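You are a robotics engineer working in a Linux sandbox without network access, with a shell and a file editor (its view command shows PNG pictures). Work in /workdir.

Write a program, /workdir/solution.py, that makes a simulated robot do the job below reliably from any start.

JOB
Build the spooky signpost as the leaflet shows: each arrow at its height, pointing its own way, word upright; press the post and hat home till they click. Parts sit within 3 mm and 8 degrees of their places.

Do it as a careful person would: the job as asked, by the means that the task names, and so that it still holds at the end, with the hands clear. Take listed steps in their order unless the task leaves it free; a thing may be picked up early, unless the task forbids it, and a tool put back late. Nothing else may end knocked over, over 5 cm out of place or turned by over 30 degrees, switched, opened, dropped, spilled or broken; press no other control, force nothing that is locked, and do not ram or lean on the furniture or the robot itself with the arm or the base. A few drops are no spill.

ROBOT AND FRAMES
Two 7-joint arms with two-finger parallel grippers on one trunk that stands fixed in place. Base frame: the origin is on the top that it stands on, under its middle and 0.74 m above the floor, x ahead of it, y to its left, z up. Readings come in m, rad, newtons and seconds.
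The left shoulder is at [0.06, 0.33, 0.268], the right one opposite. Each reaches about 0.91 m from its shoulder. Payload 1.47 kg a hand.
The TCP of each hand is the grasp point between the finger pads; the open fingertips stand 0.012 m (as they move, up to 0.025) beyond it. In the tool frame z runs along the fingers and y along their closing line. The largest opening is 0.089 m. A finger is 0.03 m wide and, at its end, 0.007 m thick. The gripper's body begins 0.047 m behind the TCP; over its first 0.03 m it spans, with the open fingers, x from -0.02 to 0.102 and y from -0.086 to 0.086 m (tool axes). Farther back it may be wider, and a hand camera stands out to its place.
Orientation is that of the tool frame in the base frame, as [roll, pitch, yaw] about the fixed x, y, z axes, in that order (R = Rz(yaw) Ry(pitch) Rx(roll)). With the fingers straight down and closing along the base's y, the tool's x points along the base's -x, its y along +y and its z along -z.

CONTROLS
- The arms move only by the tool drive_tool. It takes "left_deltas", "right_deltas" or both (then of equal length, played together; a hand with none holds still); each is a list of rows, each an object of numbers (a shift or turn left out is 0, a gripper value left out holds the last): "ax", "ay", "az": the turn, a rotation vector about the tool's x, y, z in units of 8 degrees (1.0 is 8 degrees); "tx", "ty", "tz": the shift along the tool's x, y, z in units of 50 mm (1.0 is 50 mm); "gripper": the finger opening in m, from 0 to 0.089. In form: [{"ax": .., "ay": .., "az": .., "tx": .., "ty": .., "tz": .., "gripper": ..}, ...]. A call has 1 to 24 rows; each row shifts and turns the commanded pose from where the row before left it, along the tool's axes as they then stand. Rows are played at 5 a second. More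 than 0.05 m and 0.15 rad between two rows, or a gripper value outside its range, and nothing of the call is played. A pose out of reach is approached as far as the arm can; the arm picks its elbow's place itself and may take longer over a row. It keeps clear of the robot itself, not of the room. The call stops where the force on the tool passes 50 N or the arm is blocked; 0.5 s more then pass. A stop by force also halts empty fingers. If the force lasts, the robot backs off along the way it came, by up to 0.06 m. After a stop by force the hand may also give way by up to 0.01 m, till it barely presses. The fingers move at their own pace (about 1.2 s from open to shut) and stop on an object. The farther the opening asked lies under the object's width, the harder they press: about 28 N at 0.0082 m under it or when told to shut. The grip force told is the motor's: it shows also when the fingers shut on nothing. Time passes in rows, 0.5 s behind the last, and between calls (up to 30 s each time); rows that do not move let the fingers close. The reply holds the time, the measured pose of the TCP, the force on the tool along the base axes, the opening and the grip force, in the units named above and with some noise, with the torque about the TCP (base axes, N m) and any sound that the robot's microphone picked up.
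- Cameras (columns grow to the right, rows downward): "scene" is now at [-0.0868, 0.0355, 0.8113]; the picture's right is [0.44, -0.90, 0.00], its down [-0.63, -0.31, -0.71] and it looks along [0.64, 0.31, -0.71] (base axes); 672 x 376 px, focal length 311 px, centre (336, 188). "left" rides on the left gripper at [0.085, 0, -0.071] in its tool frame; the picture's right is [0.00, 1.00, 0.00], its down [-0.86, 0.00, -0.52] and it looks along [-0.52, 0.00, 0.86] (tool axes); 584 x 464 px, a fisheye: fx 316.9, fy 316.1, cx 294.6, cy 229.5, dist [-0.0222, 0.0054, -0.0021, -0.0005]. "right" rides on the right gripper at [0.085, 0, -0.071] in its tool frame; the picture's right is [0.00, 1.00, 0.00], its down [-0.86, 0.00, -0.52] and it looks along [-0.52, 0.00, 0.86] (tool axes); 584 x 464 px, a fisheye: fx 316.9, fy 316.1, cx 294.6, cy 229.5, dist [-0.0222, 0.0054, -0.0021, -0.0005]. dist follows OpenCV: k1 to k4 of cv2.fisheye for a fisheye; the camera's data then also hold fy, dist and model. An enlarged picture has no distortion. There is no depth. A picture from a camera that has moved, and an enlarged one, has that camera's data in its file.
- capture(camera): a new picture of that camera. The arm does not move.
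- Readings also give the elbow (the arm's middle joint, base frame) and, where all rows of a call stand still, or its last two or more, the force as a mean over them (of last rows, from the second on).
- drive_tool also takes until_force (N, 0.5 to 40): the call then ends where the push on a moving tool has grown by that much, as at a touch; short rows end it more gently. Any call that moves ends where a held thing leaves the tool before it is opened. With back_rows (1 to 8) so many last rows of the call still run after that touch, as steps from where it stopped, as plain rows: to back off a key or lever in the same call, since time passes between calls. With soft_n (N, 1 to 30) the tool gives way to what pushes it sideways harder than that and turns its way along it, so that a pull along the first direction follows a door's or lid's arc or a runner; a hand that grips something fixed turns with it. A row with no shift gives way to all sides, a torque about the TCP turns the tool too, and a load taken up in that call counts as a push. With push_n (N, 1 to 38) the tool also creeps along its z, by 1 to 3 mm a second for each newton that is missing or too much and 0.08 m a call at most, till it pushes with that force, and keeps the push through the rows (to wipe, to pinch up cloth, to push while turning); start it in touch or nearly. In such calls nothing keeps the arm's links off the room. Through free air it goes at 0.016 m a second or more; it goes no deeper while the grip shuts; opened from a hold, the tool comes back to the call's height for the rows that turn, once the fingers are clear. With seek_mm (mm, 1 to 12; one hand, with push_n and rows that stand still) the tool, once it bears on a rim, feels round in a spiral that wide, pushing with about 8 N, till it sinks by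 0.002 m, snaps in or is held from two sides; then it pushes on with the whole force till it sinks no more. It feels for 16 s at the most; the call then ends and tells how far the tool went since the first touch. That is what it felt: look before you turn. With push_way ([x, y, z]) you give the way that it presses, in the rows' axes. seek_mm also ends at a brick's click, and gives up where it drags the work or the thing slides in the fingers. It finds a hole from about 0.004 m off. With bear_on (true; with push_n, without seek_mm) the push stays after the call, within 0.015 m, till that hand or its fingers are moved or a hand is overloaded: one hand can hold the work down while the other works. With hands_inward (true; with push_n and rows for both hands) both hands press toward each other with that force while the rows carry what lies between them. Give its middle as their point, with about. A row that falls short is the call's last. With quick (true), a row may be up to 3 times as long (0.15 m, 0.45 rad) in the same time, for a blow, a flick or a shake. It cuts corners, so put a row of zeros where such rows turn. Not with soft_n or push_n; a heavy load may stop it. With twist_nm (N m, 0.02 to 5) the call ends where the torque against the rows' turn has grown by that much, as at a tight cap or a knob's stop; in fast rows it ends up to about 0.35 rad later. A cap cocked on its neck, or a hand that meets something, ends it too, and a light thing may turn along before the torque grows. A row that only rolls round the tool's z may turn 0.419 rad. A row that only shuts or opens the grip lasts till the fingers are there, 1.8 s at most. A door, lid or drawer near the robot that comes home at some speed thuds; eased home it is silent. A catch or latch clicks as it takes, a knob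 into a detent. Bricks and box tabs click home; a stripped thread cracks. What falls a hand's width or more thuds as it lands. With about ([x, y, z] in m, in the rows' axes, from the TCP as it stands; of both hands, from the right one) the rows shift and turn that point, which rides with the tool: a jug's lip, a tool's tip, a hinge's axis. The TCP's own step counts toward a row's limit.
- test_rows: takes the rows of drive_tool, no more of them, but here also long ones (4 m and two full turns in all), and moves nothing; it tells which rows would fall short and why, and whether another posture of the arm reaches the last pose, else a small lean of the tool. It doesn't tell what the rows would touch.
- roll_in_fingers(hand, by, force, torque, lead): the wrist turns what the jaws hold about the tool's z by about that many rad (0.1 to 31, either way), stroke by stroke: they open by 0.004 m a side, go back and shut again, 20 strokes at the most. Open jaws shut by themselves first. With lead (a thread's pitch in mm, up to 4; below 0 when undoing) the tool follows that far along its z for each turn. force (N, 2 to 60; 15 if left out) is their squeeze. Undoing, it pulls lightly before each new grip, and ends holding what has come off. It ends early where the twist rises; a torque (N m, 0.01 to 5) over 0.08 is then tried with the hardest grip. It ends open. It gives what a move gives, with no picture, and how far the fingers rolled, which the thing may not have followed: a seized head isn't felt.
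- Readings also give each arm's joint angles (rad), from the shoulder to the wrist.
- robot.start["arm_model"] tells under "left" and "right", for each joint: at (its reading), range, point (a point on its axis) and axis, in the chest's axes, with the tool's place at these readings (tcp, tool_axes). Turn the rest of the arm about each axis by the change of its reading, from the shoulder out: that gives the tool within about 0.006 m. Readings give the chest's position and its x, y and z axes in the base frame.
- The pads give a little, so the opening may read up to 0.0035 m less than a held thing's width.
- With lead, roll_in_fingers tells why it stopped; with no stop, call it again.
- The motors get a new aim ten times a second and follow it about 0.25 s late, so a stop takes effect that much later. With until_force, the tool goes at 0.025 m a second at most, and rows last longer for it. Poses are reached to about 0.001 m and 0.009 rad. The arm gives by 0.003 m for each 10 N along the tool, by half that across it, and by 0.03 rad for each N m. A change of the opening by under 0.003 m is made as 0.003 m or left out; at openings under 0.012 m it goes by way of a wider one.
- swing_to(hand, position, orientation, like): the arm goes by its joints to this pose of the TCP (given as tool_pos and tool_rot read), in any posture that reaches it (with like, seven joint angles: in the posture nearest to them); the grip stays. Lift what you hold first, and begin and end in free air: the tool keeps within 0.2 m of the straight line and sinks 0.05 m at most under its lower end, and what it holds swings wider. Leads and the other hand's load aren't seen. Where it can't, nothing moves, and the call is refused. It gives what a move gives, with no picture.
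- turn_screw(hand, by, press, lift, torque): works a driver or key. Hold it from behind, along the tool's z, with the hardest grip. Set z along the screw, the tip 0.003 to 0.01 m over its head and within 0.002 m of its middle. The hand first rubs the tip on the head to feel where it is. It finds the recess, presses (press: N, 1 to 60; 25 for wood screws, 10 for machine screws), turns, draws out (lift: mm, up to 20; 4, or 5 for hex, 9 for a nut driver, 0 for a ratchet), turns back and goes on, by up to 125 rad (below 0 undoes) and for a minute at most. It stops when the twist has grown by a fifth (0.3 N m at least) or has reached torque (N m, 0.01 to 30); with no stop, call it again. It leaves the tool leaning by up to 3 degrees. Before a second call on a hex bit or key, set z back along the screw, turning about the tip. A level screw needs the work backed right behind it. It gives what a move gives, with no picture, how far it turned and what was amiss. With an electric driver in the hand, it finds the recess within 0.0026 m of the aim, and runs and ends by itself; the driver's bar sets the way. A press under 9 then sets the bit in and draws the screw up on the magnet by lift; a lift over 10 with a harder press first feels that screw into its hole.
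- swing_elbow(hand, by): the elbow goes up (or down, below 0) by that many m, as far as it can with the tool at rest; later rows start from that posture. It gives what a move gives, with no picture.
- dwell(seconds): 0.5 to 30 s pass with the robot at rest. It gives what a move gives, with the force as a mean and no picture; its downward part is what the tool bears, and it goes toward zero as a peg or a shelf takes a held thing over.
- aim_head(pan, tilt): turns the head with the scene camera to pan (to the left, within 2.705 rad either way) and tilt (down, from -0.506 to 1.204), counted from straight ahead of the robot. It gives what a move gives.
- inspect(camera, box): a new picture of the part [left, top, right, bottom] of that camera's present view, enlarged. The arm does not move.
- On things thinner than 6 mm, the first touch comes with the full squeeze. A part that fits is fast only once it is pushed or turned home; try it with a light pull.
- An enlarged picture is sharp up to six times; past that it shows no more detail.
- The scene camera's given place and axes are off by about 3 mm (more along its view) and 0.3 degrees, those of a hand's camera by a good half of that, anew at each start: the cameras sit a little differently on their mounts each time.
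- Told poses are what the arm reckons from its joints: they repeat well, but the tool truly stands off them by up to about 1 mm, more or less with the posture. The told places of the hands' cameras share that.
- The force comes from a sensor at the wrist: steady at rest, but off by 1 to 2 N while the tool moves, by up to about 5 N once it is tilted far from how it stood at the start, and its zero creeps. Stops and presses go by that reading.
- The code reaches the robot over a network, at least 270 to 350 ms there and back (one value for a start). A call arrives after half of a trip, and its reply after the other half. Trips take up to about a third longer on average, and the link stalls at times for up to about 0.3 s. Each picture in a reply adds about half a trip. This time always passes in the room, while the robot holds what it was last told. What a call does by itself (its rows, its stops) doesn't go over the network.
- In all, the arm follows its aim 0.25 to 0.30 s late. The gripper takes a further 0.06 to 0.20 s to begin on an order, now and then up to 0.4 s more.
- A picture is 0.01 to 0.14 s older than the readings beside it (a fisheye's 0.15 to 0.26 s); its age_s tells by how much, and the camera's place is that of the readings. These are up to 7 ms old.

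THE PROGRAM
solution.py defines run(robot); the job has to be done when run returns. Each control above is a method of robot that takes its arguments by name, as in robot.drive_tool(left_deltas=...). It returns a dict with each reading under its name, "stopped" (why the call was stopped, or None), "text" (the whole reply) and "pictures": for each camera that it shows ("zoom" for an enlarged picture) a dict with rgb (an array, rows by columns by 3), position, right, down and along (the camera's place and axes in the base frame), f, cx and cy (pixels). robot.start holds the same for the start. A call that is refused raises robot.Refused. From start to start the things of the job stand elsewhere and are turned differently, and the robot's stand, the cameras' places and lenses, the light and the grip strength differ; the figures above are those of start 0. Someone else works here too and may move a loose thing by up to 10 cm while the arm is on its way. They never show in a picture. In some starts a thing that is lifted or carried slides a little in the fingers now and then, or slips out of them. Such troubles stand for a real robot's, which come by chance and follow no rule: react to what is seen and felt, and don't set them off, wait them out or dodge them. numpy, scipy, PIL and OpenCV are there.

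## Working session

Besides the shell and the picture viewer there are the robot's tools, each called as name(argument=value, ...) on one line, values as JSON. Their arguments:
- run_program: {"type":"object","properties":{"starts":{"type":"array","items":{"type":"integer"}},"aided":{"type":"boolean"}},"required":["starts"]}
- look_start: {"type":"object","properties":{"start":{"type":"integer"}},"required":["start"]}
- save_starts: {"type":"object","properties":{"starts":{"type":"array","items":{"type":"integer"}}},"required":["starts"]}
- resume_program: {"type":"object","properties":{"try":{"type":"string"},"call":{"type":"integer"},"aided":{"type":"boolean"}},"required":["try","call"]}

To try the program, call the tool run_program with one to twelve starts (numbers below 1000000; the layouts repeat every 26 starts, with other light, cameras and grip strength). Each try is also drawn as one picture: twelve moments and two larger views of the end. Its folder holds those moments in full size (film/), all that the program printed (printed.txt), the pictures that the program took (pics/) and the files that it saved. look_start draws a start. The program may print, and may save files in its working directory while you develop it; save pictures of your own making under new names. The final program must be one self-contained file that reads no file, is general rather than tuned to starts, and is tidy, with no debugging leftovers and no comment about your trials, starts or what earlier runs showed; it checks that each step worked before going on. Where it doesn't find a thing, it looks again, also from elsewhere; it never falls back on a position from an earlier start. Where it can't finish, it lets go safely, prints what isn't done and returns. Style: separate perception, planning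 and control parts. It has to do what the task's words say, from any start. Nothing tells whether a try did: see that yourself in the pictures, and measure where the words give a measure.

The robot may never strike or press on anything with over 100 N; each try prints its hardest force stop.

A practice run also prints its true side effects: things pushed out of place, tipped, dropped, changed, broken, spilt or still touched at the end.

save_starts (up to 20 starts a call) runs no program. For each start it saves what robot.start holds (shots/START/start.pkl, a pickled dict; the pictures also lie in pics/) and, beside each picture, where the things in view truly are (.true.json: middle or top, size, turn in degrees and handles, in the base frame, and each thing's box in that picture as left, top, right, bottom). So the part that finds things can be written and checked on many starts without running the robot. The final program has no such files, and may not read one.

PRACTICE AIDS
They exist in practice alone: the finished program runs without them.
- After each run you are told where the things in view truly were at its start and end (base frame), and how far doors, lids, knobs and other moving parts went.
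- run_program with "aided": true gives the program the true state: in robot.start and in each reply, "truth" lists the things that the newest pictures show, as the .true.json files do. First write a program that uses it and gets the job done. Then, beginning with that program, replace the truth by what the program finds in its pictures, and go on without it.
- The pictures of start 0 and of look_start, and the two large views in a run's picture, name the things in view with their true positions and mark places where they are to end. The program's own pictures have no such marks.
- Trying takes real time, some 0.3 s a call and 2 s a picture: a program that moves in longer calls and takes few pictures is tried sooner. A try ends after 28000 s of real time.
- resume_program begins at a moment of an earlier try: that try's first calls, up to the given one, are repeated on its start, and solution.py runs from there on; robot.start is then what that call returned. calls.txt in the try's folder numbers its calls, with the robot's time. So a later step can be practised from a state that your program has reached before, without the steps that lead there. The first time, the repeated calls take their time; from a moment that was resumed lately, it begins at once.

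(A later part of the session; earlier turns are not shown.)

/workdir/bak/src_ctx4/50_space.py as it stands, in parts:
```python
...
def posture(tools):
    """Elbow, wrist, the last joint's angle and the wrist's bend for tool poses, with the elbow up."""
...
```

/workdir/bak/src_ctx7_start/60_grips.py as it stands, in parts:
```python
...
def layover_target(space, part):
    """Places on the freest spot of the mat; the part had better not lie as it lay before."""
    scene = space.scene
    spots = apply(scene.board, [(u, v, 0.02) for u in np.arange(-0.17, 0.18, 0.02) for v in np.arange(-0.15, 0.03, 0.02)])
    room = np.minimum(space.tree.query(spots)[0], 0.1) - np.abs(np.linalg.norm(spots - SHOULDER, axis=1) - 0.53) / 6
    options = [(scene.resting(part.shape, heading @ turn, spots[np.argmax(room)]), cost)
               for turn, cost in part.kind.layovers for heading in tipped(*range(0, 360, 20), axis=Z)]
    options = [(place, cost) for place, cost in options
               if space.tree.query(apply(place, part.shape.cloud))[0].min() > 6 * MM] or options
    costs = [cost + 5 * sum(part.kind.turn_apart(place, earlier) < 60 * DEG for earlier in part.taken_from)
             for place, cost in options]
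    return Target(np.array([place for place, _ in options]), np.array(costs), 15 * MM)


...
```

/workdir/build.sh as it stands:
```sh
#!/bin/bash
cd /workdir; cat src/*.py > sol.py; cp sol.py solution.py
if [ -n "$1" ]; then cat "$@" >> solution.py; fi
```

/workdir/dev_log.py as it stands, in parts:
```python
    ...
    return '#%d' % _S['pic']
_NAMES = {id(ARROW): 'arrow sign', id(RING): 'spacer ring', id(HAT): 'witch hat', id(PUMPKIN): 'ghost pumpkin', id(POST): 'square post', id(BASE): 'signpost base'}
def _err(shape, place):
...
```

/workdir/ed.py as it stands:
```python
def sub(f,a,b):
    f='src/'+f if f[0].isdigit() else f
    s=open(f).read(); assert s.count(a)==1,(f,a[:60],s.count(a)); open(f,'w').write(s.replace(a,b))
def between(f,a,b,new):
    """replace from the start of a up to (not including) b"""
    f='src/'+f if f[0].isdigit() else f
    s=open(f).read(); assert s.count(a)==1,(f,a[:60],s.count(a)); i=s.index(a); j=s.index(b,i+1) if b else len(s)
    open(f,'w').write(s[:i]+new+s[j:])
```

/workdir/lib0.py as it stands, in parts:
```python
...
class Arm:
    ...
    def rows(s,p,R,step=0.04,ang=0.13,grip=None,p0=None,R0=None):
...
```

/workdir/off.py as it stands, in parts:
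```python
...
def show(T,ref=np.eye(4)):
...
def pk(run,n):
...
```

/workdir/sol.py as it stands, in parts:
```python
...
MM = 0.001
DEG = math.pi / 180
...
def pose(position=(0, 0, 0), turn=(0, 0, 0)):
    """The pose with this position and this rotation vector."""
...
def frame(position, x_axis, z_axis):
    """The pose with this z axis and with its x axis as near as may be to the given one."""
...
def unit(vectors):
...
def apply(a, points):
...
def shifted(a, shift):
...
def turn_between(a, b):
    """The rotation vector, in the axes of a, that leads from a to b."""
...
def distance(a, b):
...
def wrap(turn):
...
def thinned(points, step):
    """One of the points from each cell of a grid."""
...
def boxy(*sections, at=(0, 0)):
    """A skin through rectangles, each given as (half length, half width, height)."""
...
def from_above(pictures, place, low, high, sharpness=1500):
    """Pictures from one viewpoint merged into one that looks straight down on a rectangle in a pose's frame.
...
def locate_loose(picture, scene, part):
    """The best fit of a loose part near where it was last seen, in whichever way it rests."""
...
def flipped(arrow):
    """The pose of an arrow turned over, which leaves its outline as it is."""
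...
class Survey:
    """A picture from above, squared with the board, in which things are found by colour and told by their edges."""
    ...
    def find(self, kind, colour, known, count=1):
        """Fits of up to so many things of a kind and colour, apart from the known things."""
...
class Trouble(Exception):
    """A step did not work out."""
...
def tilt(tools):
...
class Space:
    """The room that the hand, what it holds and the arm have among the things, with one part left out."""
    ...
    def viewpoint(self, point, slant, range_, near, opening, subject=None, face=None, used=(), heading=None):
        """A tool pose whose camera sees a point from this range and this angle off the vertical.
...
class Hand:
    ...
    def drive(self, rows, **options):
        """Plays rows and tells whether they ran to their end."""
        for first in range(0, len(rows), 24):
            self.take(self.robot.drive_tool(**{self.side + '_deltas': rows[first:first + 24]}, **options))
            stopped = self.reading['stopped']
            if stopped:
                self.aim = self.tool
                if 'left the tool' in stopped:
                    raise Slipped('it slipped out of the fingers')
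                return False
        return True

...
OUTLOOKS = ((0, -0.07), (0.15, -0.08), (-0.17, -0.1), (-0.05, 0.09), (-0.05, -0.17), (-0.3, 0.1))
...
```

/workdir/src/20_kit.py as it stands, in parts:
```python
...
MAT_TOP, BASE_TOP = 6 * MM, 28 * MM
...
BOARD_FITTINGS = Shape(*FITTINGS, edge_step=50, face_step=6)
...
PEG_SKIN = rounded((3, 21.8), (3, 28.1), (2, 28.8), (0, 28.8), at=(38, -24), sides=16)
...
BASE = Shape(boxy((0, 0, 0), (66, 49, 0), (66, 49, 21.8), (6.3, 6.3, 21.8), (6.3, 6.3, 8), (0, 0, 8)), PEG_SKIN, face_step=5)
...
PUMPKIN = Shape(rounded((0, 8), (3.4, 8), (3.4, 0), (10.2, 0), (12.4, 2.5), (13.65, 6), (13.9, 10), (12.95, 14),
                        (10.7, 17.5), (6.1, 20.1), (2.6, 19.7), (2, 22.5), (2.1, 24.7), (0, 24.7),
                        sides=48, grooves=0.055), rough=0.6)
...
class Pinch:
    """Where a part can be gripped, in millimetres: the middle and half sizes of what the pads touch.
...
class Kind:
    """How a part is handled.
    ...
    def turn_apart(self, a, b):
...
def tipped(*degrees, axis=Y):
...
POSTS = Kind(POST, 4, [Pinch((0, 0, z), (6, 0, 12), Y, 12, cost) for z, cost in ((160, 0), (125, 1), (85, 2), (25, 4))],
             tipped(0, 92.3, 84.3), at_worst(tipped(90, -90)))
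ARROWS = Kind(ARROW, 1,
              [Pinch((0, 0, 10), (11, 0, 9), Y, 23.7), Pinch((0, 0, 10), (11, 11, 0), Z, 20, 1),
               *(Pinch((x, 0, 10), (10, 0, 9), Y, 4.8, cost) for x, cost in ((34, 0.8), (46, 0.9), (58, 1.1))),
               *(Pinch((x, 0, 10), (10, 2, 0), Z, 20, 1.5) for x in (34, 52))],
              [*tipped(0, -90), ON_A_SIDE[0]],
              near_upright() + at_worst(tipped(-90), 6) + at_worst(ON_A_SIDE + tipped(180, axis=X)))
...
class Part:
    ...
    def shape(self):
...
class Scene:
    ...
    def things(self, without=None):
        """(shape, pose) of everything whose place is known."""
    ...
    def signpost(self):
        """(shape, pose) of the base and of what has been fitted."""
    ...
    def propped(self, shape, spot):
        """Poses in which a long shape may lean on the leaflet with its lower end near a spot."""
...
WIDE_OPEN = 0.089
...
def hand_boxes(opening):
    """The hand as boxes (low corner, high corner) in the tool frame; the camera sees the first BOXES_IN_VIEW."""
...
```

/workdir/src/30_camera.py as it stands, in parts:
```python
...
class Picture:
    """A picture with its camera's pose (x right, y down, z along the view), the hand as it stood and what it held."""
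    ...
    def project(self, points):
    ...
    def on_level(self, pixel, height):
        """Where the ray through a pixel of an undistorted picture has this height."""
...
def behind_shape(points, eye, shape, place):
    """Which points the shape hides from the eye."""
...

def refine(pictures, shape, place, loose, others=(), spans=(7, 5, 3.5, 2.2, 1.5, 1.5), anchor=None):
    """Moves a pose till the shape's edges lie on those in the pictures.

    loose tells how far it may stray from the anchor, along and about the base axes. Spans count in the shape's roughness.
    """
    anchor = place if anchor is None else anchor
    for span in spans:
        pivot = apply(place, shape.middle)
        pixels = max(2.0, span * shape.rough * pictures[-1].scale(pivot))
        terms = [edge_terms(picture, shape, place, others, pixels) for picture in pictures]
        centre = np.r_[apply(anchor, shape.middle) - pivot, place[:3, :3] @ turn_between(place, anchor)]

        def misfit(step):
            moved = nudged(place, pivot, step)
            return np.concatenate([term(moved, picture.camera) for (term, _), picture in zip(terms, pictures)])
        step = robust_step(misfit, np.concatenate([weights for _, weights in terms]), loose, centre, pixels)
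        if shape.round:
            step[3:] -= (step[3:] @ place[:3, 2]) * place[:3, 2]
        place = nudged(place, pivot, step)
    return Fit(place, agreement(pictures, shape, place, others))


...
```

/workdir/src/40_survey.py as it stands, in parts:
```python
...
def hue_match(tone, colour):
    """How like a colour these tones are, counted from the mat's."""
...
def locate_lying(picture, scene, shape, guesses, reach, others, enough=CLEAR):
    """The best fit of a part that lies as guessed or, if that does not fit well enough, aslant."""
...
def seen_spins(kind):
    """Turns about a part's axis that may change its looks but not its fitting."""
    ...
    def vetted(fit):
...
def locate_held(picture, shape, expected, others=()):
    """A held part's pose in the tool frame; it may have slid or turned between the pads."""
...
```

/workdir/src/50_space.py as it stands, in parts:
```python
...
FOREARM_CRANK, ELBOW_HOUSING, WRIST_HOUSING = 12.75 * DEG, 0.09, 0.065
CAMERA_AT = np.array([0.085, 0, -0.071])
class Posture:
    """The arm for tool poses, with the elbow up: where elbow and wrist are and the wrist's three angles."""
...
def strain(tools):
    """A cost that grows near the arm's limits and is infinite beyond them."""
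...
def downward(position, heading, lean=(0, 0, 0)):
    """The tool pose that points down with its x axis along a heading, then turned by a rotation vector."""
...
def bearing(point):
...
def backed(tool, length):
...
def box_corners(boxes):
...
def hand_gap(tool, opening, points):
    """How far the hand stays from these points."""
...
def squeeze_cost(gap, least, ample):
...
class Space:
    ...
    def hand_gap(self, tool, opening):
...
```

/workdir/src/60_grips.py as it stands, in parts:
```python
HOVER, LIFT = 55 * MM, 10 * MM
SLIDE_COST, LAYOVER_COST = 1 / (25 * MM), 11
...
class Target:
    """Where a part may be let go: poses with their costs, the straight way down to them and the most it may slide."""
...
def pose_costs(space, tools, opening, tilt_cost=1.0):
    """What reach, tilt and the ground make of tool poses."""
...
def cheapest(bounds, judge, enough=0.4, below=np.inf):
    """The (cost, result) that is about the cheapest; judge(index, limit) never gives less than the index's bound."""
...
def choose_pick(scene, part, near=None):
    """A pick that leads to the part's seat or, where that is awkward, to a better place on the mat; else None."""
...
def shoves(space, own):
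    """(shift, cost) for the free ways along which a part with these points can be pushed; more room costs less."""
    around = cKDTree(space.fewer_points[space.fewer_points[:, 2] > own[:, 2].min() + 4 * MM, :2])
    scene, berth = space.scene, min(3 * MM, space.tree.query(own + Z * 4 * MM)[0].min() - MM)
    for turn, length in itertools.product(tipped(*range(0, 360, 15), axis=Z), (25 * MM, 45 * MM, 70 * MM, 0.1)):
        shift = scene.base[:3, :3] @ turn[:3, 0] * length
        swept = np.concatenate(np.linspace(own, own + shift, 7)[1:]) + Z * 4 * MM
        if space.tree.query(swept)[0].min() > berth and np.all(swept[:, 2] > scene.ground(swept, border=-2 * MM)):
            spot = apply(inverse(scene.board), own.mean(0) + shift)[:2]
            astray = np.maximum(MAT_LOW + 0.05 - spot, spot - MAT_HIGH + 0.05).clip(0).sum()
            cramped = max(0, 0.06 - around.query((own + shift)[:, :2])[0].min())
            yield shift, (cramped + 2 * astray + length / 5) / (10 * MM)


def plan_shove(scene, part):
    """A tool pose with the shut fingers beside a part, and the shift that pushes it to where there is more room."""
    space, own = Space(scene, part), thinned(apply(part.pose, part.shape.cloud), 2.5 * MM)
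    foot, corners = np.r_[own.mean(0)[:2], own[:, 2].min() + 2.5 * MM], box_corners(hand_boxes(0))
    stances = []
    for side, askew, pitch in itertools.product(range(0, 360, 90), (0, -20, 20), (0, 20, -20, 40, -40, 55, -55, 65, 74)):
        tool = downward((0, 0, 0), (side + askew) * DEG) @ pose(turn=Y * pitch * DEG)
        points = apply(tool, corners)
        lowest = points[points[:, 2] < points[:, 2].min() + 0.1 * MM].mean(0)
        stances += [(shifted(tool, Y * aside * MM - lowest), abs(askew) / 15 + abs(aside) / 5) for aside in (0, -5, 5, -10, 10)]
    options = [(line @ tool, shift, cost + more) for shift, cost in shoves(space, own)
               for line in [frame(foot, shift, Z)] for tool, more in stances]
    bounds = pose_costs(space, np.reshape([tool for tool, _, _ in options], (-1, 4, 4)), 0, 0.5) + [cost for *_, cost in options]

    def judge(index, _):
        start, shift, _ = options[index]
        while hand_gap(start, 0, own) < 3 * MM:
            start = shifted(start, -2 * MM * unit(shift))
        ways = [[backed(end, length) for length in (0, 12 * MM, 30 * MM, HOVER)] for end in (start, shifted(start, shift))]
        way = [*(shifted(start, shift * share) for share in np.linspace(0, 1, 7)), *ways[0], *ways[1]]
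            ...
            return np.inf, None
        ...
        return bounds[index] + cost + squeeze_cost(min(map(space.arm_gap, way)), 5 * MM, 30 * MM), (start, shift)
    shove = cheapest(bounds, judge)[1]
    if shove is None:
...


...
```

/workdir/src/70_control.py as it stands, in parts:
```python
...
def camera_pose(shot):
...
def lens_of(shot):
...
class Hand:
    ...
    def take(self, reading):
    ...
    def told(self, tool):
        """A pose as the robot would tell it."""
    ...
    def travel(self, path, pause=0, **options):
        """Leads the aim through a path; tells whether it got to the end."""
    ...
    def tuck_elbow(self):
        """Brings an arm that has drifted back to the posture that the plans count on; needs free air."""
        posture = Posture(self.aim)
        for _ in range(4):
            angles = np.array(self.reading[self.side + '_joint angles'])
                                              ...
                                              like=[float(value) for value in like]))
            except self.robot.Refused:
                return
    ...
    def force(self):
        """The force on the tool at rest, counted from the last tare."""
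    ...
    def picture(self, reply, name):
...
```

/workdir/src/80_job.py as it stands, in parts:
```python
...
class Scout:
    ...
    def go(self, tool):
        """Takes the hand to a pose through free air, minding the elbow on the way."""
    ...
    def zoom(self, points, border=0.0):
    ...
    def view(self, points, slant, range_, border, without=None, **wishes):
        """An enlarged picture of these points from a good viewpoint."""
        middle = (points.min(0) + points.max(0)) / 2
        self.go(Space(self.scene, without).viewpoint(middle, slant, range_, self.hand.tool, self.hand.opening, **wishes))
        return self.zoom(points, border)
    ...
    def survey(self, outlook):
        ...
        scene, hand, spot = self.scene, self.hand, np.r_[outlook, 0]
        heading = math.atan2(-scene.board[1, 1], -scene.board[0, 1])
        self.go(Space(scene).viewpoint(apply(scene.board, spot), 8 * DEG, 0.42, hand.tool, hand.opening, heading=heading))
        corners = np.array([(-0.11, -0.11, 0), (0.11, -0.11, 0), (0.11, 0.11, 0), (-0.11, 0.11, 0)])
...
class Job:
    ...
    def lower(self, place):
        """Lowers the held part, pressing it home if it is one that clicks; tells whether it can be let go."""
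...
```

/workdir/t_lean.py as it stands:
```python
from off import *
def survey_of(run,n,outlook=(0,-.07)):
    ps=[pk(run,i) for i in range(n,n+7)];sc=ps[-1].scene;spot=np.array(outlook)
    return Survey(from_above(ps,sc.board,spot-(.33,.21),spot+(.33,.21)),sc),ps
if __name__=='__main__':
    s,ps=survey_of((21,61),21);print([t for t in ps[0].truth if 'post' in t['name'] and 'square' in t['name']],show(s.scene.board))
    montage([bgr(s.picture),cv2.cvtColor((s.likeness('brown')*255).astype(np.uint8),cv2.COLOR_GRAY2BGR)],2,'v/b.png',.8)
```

```bash
cd /workdir && cat > t_tmp2.py <<'E'
from ed import *
sub('60_grips.py','''            cramped = max(0, 0.06 - around.query((own + shift)[:, :2])[0].min())
            yield shift, (cramped + 2 * astray + length / 5) / (10 * MM)''','''            cramped = np.clip(0.06 - around.query((own + shift)[:, :2])[0], 0, None)
            yield shift, (cramped.max() + cramped.mean() + 3 * astray + length / 8) / (10 * MM)''')
E
python3 t_tmp2.py; ./build.sh; cat > t_tmp.py <<'E'
from off import *
import time
p=pk((32,113),135);sc=p.scene;part=sc.parts[4]
part.pose=locate_loose(p,sc,part).pose;print(show(part.pose,sc.board))
for k in range(3):
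    t=time.time();s,d=plan_shove(sc,part);print(show(s,sc.board),tilt(s)/DEG,sc.board[:3,:3].T@d*1000,time.time()-t)
    part.pose=shifted(part.pose,d)
    if choose_pick(sc,part): print('ok');break
ps=[pk((32,112),n) for n in range(175,182)];sc=ps[0].scene;spot=np.r_[OUTLOOKS[3],0]
s=Survey(from_above(ps,sc.board,spot[:2]-(0.33,0.21),spot[:2]+(0.33,0.21)),sc)
part=sc.parts[8];part.pose=s.find(ARROWS,'yellow',[(BOARD_FITTINGS,sc.board),*sc.signpost()])[0].pose
print(show(part.pose,sc.board))
points = apply(part.pose, part.shape.cloud)
print(show(Space(sc,part).viewpoint(points.mean(0),35*DEG,0.2,ps[0].tool,WIDE_OPEN,subject=points[::100],face=part.pose[:3,1]),sc.board))
for f in (0,1):
    t=time.time();k=choose_pick(sc,part);print(k and (k.grip.width,k.final,tilt(k.tool)/DEG),time.time()-t);part.pose=flipped(part.pose)
import t_lean
s,ps=t_lean.survey_of((21,61),21);print([(f.score,show(f.pose)) for f in s.find(POSTS,'brown',[(BOARD_FITTINGS,s.scene.board),*s.scene.signpost()])],[t for t in ps[0].truth if t['name']=='square post'])
E
python3 t_tmp.py; cat t_survey.py | head -40
```

```text
[82.05 22.05  5.94] ypr [-100.38   -0.06   -0.27]
[ 88.2  -67.54  32.41] ypr [  0.09   0.   180.  ] 0.00011459665254114654 [-0.04 25.   -0.  ] 30.859699726104736
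[88.04 80.14 32.41] ypr [-89.91   0.   180.  ] 0.00011459665254114654 [  0.04 -25.     0.  ] 25.71512746810913
[ 88.2  -67.54  32.41] ypr [  0.09   0.   180.  ] 0.00011459665254114654 [-0.04 25.   -0.  ] 29.91977334022522
[218.22 115.6   21.28] ypr [ 127.96  -40.47 -112.41]
[195.67 103.24 135.31] ypr [-94.22   5.   180.  ]
(0.02, False, np.float64(4.056420581372398)) 50.651822328567505
(0.02, False, np.float64(4.056420581372398)) 88.90936541557312
[(np.float64(0.5228671409402175), '[464.73 393.74   9.18] ypr [-46.48 -46.77   0.46]')] [{'name': 'square post', 'centre': [0.419, 0.438, 0.071], 'size': [0.022, 0.022, 0.178], 'yaw': 44.0, 'tilt': 46, 'foot_top_z': [0.002, 0.141]}]
from off import *
import time,sys
S=[int(a) for a in sys.argv[1:]] or [26,27,28,29,30,31,32,33,42,43,48,50]
ims=[]
for n in S:
    d=data(n);t0=time.time();sc=Scene()
    fb=find_board(d['first']);sc.board=fb.pose;t1=time.time()
    sv=Survey(from_above([d['first']],sc.board,(-.33,-.27),(.33,.14),800),sc)
    fs=sv.find(BASES,'moss',sc.things());t2=time.time()
    base=sc.resting(BASE,pose(turn=Z*math.atan2(fs[0].pose[1,0],fs[0].pose[0,0])),apply(fs[0].pose,BASE.middle))
    err,fc=calibrate(d['cal'],base,[(POST,sc.board@HOLDER)]);sc.base=fc.pose;t3=time.time()
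    print(n,'board',show(fb.pose,d['board'])[:60],round(fb.score,2),'base',round(fs[0].score,2),show(fc.pose,d['board'])[:50],round(fc.score,2),'err',show(err))
    for p in d['tiles']:p.camera=p.camera@err
    m=from_above(d['tiles'],sc.board,(-.33,-.27),(.33,.14));sv=Survey(m,sc);th=[];o=''
    sc.post.pose=sc.board@HOLDER
    for kind,col,cnt,nm in [(ARROWS,c,1,'arrow sign') for c in('green','purple','orange','yellow')]+[(HATS,'black',1,'witch hat'),(PUMPKINS,'white',1,'ghost pumpkin'),(RINGS,'tan',3,'spacer ring')]:
        fs=sv.find(kind,col,sc.things()+th,cnt)
        if len(fs)<cnt:o+=' MISSING '+col
        for f in fs:
            c=apply(f.pose,kind.shape.middle);t=min((t for t in d['truth'] if t['name']==nm),key=lambda t:np.linalg.norm(c-t['centre']))
            o+=' %s %.2f e%.1f t%d/%d'%(col[:3],f.score,np.linalg.norm(c-t['centre'])*1000,angle(f.pose[:3,2],Z)/DEG,t['tilt']);th.append((kind.shape,f.pose))
    print('   ',o,'| %.1f %.1f %.1f %.1f'%(t1-t0,t2-t1,t3-t2,time.time()-t3))
    ims.append(draw(m,th,1))
montage(ims,min(4,len(ims)),"v/a.png",.48 if len(ims)>2 else 1)
```

```bash
cd /workdir && python3 -m pyflakes solution.py 2>&1 | head; awk 'length>120' solution.py | wc -l; awk 'length>130' solution.py | wc -l; cat > t_unused.py <<'E'
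import ast,re
s=open('solution.py').read();t=ast.parse(s)
names=set()
for n in ast.walk(t):
    if isinstance(n,(ast.FunctionDef,ast.ClassDef)): names.add(n.name)
    if isinstance(n,ast.Name) and isinstance(n.ctx,ast.Store): names.add(n.id)
    if isinstance(n,ast.Attribute) and isinstance(n.ctx,ast.Store): names.add(n.attr)
    if isinstance(n,ast.arg): names.add(n.arg)
    if isinstance(n,ast.alias): names.add((n.asname or n.name))
print([n for n in sorted(names) if len(re.findall(r'\b'+re.escape(n)+r'\b',s))<2])
for f in ast.walk(t):
    if isinstance(f,ast.FunctionDef):
        st={n.id for n in ast.walk(f) if isinstance(n,ast.Name) and isinstance(n.ctx,ast.Store)}|{a.arg for a in f.args.args}
        ld={n.id for n in ast.walk(f) if isinstance(n,ast.Name) and isinstance(n.ctx,ast.Load)}
        if st-ld-{'_','self'}: print(f.name,st-ld-{'_','self'})
E
python3 t_unused.py; awk 'length>120 {print FILENAME":"FNR": "$0}' src/*.py | cut -c1-175
```

```text
python3.13: No module named pyflakes
37
0
['run']
src/20_kit.py:16: FITTINGS = (np.concatenate([boxy((0, 0, 7), (210, 1.5, 7), at=(0, 124)), boxy((210, 1.5, 271), (0, 0, 271), at=(0, 263))]),
src/20_kit.py:24: BASE = Shape(boxy((0, 0, 0), (66, 49, 0), (66, 49, 21.8), (6.3, 6.3, 21.8), (6.3, 6.3, 8), (0, 0, 8)), PEG_SKIN, face_step=5)
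src/20_kit.py:30: HAT = Shape(rounded((0, 12), (8.75, 12), (8.75, 0), (23, 0), (23, 1.35), (12.95, 1.35), (12.95, 12.8), (1, 52), (0, 52)),
src/20_kit.py:105: PUMPKINS = Kind(PUMPKIN, 8, [Pinch((0, 0, 9), (5, 0, 3), Y, 26.7), Pinch((0, 0, 12.3), (2, 2, 0), Z, 24.7, 3, (255, 270, 285))],
src/20_kit.py:182:         known = [(BOARD_FITTINGS, self.board), (BASE, self.base)] + [(p.shape, p.pose) for p in self.parts if p is not without]
src/20_kit.py:187:         return [(BOARD_FITTINGS, self.board)] + [(p.shape, p.pose) for p in self.parts if not p.done and p.pose is not None]
src/30_camera.py:184:     loose tells how far it may stray from the anchor, along and about the base axes. Spans count in the shape's roughness.
src/40_survey.py:88:     end, body = (np.median(sample(green, picture.project(apply(place, points))[None])) for points in (spot, PUMPKIN.cloud))
src/40_survey.py:101:     fit = vetted(locate_lying(picture, scene, kind.shape, [part.pose @ spin for spin in seen_spins(kind)], 10 * MM, others))
src/40_survey.py:156:     upright, inverted = (cv2.matchTemplate(seen, way, cv2.TM_CCOEFF_NORMED).max() for way in (letters, cv2.flip(letters, -1)))
src/40_survey.py:226:         return hue_match(self.tone, colour) * ((self.brightness > darkest) & (self.brightness < brightest) & self.on_table)
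src/40_survey.py:238:         weight *= (patches > 0) & (facts[patches, cv2.CC_STAT_AREA] < (3 * sizes[1] * sizes[2] if shape.long else np.inf))
src/40_survey.py:274:                 foot = self.picture.on_level(pixels[pixels[:, 1] > pixels[:, 1].max() - 10 * MM * self.scale].mean(0), MAT_TOP)
src/40_survey.py:323:             for part, place in itertools.zip_longest(alike, sorted(places, key=lambda place: distance(place, scene.base))):
src/50_space.py:48:         stops = [self.knuckle + 0.047 * self.tools[..., :3, 2], self.knuckle, self.wrist, self.wrist + WRIST_HOUSING * self.hinge,
src/50_space.py:139:     """The stops from 0 to 1 that cost least. Only the stops and legs that come into question have their tightness judged."""
src/50_space.py:201:         stops += [raised(tool, height) for tool in (start, end, *stops) for height in heights if height > tool[2, 3] + 5 * MM]
src/50_space.py:251:             cost += (0.3 * abs(Posture(tool).roll - Posture(near).roll) if heading is None else 3 * abs(wrap(turn - heading)))
src/50_space.py:259:                 cost += 5 * np.mean(np.any([behind_shape(subject, apply(tool, CAMERA_AT), *thing) for thing in things], 0))
src/60_grips.py:81:     spots = apply(scene.board, [(u, v, 0.02) for u in np.arange(-0.17, 0.18, 0.02) for v in np.arange(-0.15, 0.03, 0.02)])
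src/60_grips.py:87:     costs = [LAYOVER_COST + cost + 5 * sum(part.kind.turn_apart(place, earlier) < 60 * DEG for earlier in part.taken_from)
src/60_grips.py:246:     for side, askew, pitch in itertools.product(range(0, 360, 90), (0, -20, 20), (0, 20, -20, 40, -40, 55, -55, 65, 74)):
src/60_grips.py:250:         stances += [(shifted(tool, Y * aside * MM - lowest), abs(askew) / 15 + abs(aside) / 5) for aside in (0, -5, 5, -10, 10)]
src/60_grips.py:253:     bounds = pose_costs(space, np.reshape([tool for tool, _, _ in options], (-1, 4, 4)), 0, 0.5) + [cost for *_, cost in options]
src/60_grips.py:259:         ways = [[backed(end, length) for length in (0, 12 * MM, 30 * MM, HOVER)] for end in (start, shifted(start, shift))]
src/60_grips.py:261:         if any(space.hand_gap(step, 0) < 2 * MM for step in way) or any(hand_gap(step, 0, own) < 2 * MM for step in ways[0]):
src/60_grips.py:293:     shifts = [np.zeros(3)] + [turn[:3, 0] * size * MM for turn in tipped(*range(0, 360, 45), axis=Z) for size in (15, 30)]
src/70_control.py:61:         self.finger_error, self.tool, self.aim = self.finger_error @ correction, self.tool @ correction, self.aim @ correction
src/70_control.py:115:             if -0.07 < (self.elbow - posture.elbow) @ posture.left < 0.015 and -0.15 < angles[2] < 0.55 and angles[5] > 0:
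src/70_control.py:118:             like = [-bearing(posture.wrist) - lean, angles[1], lean, angles[3], posture.twist, posture.bend, posture.roll]
src/70_control.py:121:                                               orientation=Rotation.from_matrix(self.aim[:3, :3]).as_euler('xyz').tolist(),
src/70_control.py:174:             if self.clicked or force[2] > 44 or not self.travel([shifted(self.aim, -Z * (2.5 if force[2] < 32 else 1) * MM)]):
src/70_control.py:186:         return Picture(np.asarray(shot['rgb']), camera_pose(shot) @ self.mount_error, lens_of(shot), self.tool, self.opening)
src/80_job.py:36:         self.go(Space(self.scene, without).viewpoint(middle, slant, range_, self.hand.tool, self.hand.opening, **wishes))
src/80_job.py:89:         self.go(Space(scene).viewpoint(apply(scene.board, spot), 8 * DEG, 0.42, hand.tool, hand.opening, heading=heading))
src/80_job.py:134:             fit = locate_held(hand.zoom(apply(hand.tool @ expected, shape.cloud), border), shape, expected, scene.things())
src/80_job.py:330:             if distance(goal, planned) < 4 * MM and np.linalg.norm(turn_between(goal, planned)) < 3 * DEG and self.lower(place):
```

```bash
cd /workdir && cat > t_tmp2.py <<'E'
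from ed import *
K,C,S,P,G,N,J='20_kit.py','30_camera.py','40_survey.py','50_space.py','60_grips.py','70_control.py','80_job.py'
sub(K,'''FITTINGS = (np.concatenate([boxy((0, 0, 7), (210, 1.5, 7), at=(0, 124)), boxy((210, 1.5, 271), (0, 0, 271), at=(0, 263))]),
''','''FITTINGS = (np.concatenate([boxy((0, 0, 7), (210, 1.5, 7), at=(0, 124)),
                            boxy((210, 1.5, 271), (0, 0, 271), at=(0, 263))]),
''')
sub(K,'(6.3, 6.3, 8), (0, 0, 8)), PEG_SKIN, face_step=5)','(6.3, 6.3, 8), (0, 0, 8)),\n             PEG_SKIN, face_step=5)')
sub(K,'''(12.95, 12.8), (1, 52), (0, 52)),
            rough=0.4''','''(12.95, 12.8),
                    (1, 52), (0, 52)), rough=0.4''')
sub(K,'''PUMPKINS = Kind(PUMPKIN, 8, [Pinch((0, 0, 9), (5, 0, 3), Y, 26.7), Pinch((0, 0, 12.3)''','''PUMPKINS = Kind(PUMPKIN, 8,
                [Pinch((0, 0, 9), (5, 0, 3), Y, 26.7), Pinch((0, 0, 12.3)''')
sub(K,'''(BASE, self.base)] + [(p.shape, p.pose) for p in self.parts if p is not without]''','''(BASE, self.base)]
        known += [(part.shape, part.pose) for part in self.parts if part is not without]''')
sub(K,'''        return [(BOARD_FITTINGS, self.board)] + [(p.shape, p.pose) for p in self.parts if not p.done and p.pose is not None]''','''        loose = [(part.shape, part.pose) for part in self.parts if not part.done and part.pose is not None]
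        return [(BOARD_FITTINGS, self.board), *loose]''')
sub(C,'''    loose tells how far it may stray from the anchor, along and about the base axes. Spans count in the shape's roughness.
    """
    anchor = place if anchor is None else anchor
''','''    loose tells how far it may stray, along and about the base axes. Spans count in the shape's roughness.
    """
    anchor = place
''')
sub(C,', spans=(7, 5, 3.5, 2.2, 1.5, 1.5), anchor=None):',', spans=(7, 5, 3.5, 2.2, 1.5, 1.5)):')
sub(S,'''picture.project(apply(place, points))[None])) for points in (spot, PUMPKIN.cloud))''','''picture.project(apply(place, points))[None]))
                 for points in (spot, PUMPKIN.cloud))''')
sub(S,'''    fit = vetted(locate_lying(picture, scene, kind.shape, [part.pose @ spin for spin in seen_spins(kind)], 10 * MM, others))
''','''
    guesses = [part.pose @ spin for spin in seen_spins(kind)]
    fit = vetted(locate_lying(picture, scene, kind.shape, guesses, 10 * MM, others))
''')
sub(S,'''cv2.TM_CCOEFF_NORMED).max() for way in''','''cv2.TM_CCOEFF_NORMED).max()
                         for way in''')
sub(S,'''        return hue_match(self.tone, colour) * ((self.brightness > darkest) & (self.brightness < brightest) & self.on_table)''','''        plausible = (self.brightness > darkest) & (self.brightness < brightest) & self.on_table
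        return hue_match(self.tone, colour) * plausible''')
sub(S,'''        weight *= (patches > 0) & (facts[patches, cv2.CC_STAT_AREA] < (3 * sizes[1] * sizes[2] if shape.long else np.inf))''','''        largest = 3 * sizes[1] * sizes[2] if shape.long else np.inf
        weight *= (patches > 0) & (facts[patches, cv2.CC_STAT_AREA] < largest)''')
sub(S,'''                foot = self.picture.on_level(pixels[pixels[:, 1] > pixels[:, 1].max() - 10 * MM * self.scale].mean(0), MAT_TOP)
                if guesses := self.scene.propped(shape, foot):''','''                foot = pixels[pixels[:, 1] > pixels[:, 1].max() - 10 * MM * self.scale].mean(0)
                if guesses := self.scene.propped(shape, self.picture.on_level(foot, MAT_TOP)):''')
sub(S,'''            for part, place in itertools.zip_longest(alike, sorted(places, key=lambda place: distance(place, scene.base))):''','''            places.sort(key=lambda place: distance(place, scene.base))
            for part, place in itertools.zip_longest(alike, places):''')
sub(P,'''self.knuckle, self.wrist, self.wrist + WRIST_HOUSING * self.hinge,
                 forearm,''','''self.knuckle,
                 self.wrist, self.wrist + WRIST_HOUSING * self.hinge,
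                 forearm,''')
sub(P,'''cost least. Only the stops and legs that come into question have their tightness judged."""''','''cost least; tightness is judged only for the legs that come into question."""''')
sub(P,'''for tool in (start, end, *stops) for height in heights if height''','''for tool in (start, end, *stops)
                  for height in heights if height''')
sub(P,'''            cost += (0.3 * abs(Posture(tool).roll - Posture(near).roll) if heading is None else 3 * abs(wrap(turn - heading)))
''','''            if heading is None:
                cost += 0.3 * abs(Posture(tool).roll - Posture(near).roll)
            else:
                cost += 3 * abs(wrap(turn - heading))
''')
sub(P,'''                cost += 5 * np.mean(np.any([behind_shape(subject, apply(tool, CAMERA_AT), *thing) for thing in things], 0))''','''                hidden = [behind_shape(subject, apply(tool, CAMERA_AT), *thing) for thing in things]
                cost += 5 * np.mean(np.any(hidden, 0))''')
sub(G,'''for u in np.arange(-0.17, 0.18, 0.02) for v in''','''for u in np.arange(-0.17, 0.18, 0.02)
                                for v in''')
sub(G,'''    costs = [LAYOVER_COST + cost + 5 * sum(part.kind.turn_apart(place, earlier) < 60 * DEG for earlier in part.taken_from)
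             for place, cost in options]
    return Target(np.array([shifted(place, Z * fall) for place, _ in options]), np.array(costs), 15 * MM)''','''    costs = [cost + 5 * sum(part.kind.turn_apart(place, earlier) < 60 * DEG for earlier in part.taken_from)
             for place, cost in options]
    return Target(np.array([shifted(place, Z * fall) for place, _ in options]), LAYOVER_COST + np.array(costs), 15 * MM)''')
between(G,'def plan_shove(scene','    shove = cheapest(','''def stances():
    """(tool pose, cost) for pushing along x with the shut fingers' lowest spot at or beside the origin."""
    pitches = (0, 20, -20, 40, -40, 55, -55, 65, 74)
    for side, askew, pitch in itertools.product(range(0, 360, 90), (0, -20, 20), pitches):
        tool = downward((0, 0, 0), (side + askew) * DEG) @ pose(turn=Y * pitch * DEG)
        corners = apply(tool, box_corners(hand_boxes(0)))
        lowest = corners[corners[:, 2] < corners[:, 2].min() + 0.1 * MM].mean(0)
        for aside in (0, -5, 5, -10, 10):
            yield shifted(tool, Y * aside * MM - lowest), abs(askew) / 15 + abs(aside) / 5


def plan_shove(scene, part):
    """A tool pose with the shut fingers beside a part, and the shift that pushes it to where there is more room."""
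    space, own = Space(scene, part), thinned(apply(part.pose, part.shape.cloud), 2.5 * MM)
    foot = np.r_[own.mean(0)[:2], own[:, 2].min() + 2.5 * MM]
    lines = [(frame(foot, shift, Z), shift, cost) for shift, cost in shoves(space, own)]
    options = [(line @ tool, shift, cost + more) for tool, more in stances() for line, shift, cost in lines]
    tools = np.reshape([tool for tool, _, _ in options], (-1, 4, 4))
    bounds = pose_costs(space, tools, 0, 0.5) + [cost for _, _, cost in options]

    def judge(index, _):
        start, shift, _ = options[index]
        while hand_gap(start, 0, own) < 3 * MM:
            start = shifted(start, -2 * MM * unit(shift))
        way_in, way_off = ([backed(end, length) for length in (0, 12 * MM, 30 * MM, HOVER)]
                           for end in (start, shifted(start, shift)))
        way = [*np.linspace(start, way_off[0], 7), *way_in, *way_off]
        if (any(space.hand_gap(step, 0) < 2 * MM for step in way)
                or any(hand_gap(step, 0, own) < 2 * MM for step in way_in)):
            return np.inf, None
        cost = squeeze_cost(min(space.hand_gap(step, 0) for step in way), 2 * MM, 12 * MM) + strain(np.array(way)).max()
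        return bounds[index] + cost + squeeze_cost(min(map(space.arm_gap, way)), 5 * MM, 30 * MM), (start, shift)
''')
sub(G,'''[turn[:3, 0] * size * MM for turn in tipped(*range(0, 360, 45), axis=Z) for size in (15, 30)]''','''[turn[:3, 0] * size * MM for turn in tipped(*range(0, 360, 45), axis=Z)
                              for size in (15, 30)]''')
sub(N,'''        self.finger_error, self.tool, self.aim = self.finger_error @ correction, self.tool @ correction, self.aim @ correction''','''        self.finger_error = self.finger_error @ correction
        self.tool, self.aim = self.tool @ correction, self.aim @ correction''')
between(N,'''        posture = Posture(self.aim)
        for _ in range(4):''','''            except self.robot.Refused:''','''        posture, position = Posture(self.aim), self.told(self.aim)[:3, 3].tolist()
        orientation = Rotation.from_matrix(self.aim[:3, :3]).as_euler('xyz').tolist()
        for _ in range(4):
            angles = self.reading[self.side + '_joint angles']
            aside = (self.elbow - posture.elbow) @ posture.left
            if -0.07 < aside < 0.015 and -0.15 < angles[2] < 0.55 and angles[5] > 0:
                return
            lean = angles[2] + np.clip((0.25 if angles[1] < -0.15 else 0.05) - angles[2], -0.3, 0.3)
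            like = np.array([-bearing(posture.wrist) - lean, angles[1], lean, angles[3],
                             posture.twist, posture.bend, posture.roll]).tolist()
            try:
                self.take(self.robot.swing_to(hand=self.side, position=position, orientation=orientation, like=like))
''')
sub(N,'''            if self.clicked or force[2] > 44 or not self.travel([shifted(self.aim, -Z * (2.5 if force[2] < 32 else 1) * MM)]):''','''            stride = 2.5 * MM if force[2] < 32 else MM
            if self.clicked or force[2] > 44 or not self.travel([shifted(self.aim, -Z * stride)]):''')
sub(N,'''        return Picture(np.asarray(shot['rgb']), camera_pose(shot) @ self.mount_error, lens_of(shot), self.tool, self.opening)''','''        camera = camera_pose(shot) @ self.mount_error
        return Picture(np.asarray(shot['rgb']), camera, lens_of(shot), self.tool, self.opening)''')
sub(J,'''        middle = (points.min(0) + points.max(0)) / 2
        self.go(Space(self.scene, without).viewpoint(middle,''','''        space, middle = Space(self.scene, without), (points.min(0) + points.max(0)) / 2
        self.go(space.viewpoint(middle,''')
sub(J,'''        heading = math.atan2(-scene.board[1, 1], -scene.board[0, 1])
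        self.go(Space(scene).viewpoint(apply(scene.board, spot), 8''','''        space, heading = Space(scene), math.atan2(-scene.board[1, 1], -scene.board[0, 1])
        self.go(space.viewpoint(apply(scene.board, spot), 8''')
sub(J,'''            fit = locate_held(hand.zoom(apply(hand.tool @ expected, shape.cloud), border), shape, expected, scene.things())''','''            picture = hand.zoom(apply(hand.tool @ expected, shape.cloud), border)
            fit = locate_held(picture, shape, expected, scene.things())''')
sub(J,'''            if distance(goal, planned) < 4 * MM and np.linalg.norm(turn_between(goal, planned)) < 3 * DEG and self.lower(place):''','''            as_planned = distance(goal, planned) < 4 * MM and np.linalg.norm(turn_between(goal, planned)) < 3 * DEG
            if as_planned and self.lower(place):''')
E
python3 t_tmp2.py; ./build.sh; awk 'length>120 {print FILENAME":"FNR": "$0}' src/*.py | cut -c1-175; grep -n "anchor=" src/*.py; python3 t_unused.py; python3 -c "import solution"; grep -n "def pose_costs" -A9 src/60_grips.py; grep -n "def aim_at_seat" -A9 src/80_job.py
```

```text
['run']
93:def pose_costs(space, tools, opening, tilt_cost=1.0):
94-    """What reach, tilt and the ground make of tool poses."""
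95-    costs = np.full(tools.shape[:-2], np.inf)
96-    usable = tilt(tools) < 75 * DEG
97-    batches = np.array_split(tools[usable], 1 + usable.sum() // 2000)
98-    usable[usable] = np.concatenate([space.above_ground(batch, opening) for batch in batches]) > 1.3 * MM
99-    costs[usable] = strain(tools[usable]) + tilt_cost * (tilt(tools[usable]) / (30 * DEG)) ** 2
100-    return costs
101-
102-
337:    def aim_at_seat(self, place):
338-        """Corrects a place by what is seen of the signpost; tells whether it was about where it should be."""
339-        scene, before = self.scene, self.scene.base
340-        if not self.scout.look_at_mouth(scene.held):
341-            self.scout.look_at_signpost(scene.held)
342-            return False
343-        place.part = scene.base @ inverse(before) @ place.part
344-        return True
345-
346-    def lower(self, place):
```

```bash
cd /workdir && cat > t_tmp2.py <<'E'
from ed import *
sub('70_control.py','''            self.take(self.robot.drive_tool(**{self.side + '_deltas': rows[first:first + 24]}, **options))
''','''            try:
                self.take(self.robot.drive_tool(**{self.side + '_deltas': rows[first:first + 24]}, **options))
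            except self.robot.Refused as refusal:
                self.aim = self.tool
                raise Trouble(f'the move was refused ({refusal})') from refusal
''')
sub('80_job.py','"""Corrects a place by what is seen of the signpost; tells whether it was about where it should be."""','"""Corrects a place by what is seen of the signpost; tells whether that stood about where it was expected."""')
E
python3 t_tmp2.py; ./build.sh; cat > t_tmp.py <<'E'
from off import *
import sol
p=pk((28,106),133);sc=p.scene;part=sc.parts[7]
part.pose=locate_loose(p,sc,part).pose
s,d=plan_shove(sc,part);print(show(s,sc.board),tilt(s)/DEG,sc.board[:3,:3].T@d*1000)
sol.shoves=lambda *a:[]
try: plan_shove(sc,part)
except Trouble as e: print(e)
E
python3 t_tmp.py; cmp sol.py solution.py; grep -n "open(\|pickle\|truth" solution.py; cp solution.py bak/solution_v1.py
```

```text
[-19.86 -71.11  35.43] ypr [ -0.16 -40.   180.  ] 40.00000000013658 [-100.      0.28    0.  ]
there is no way to grip it or to shove it
```

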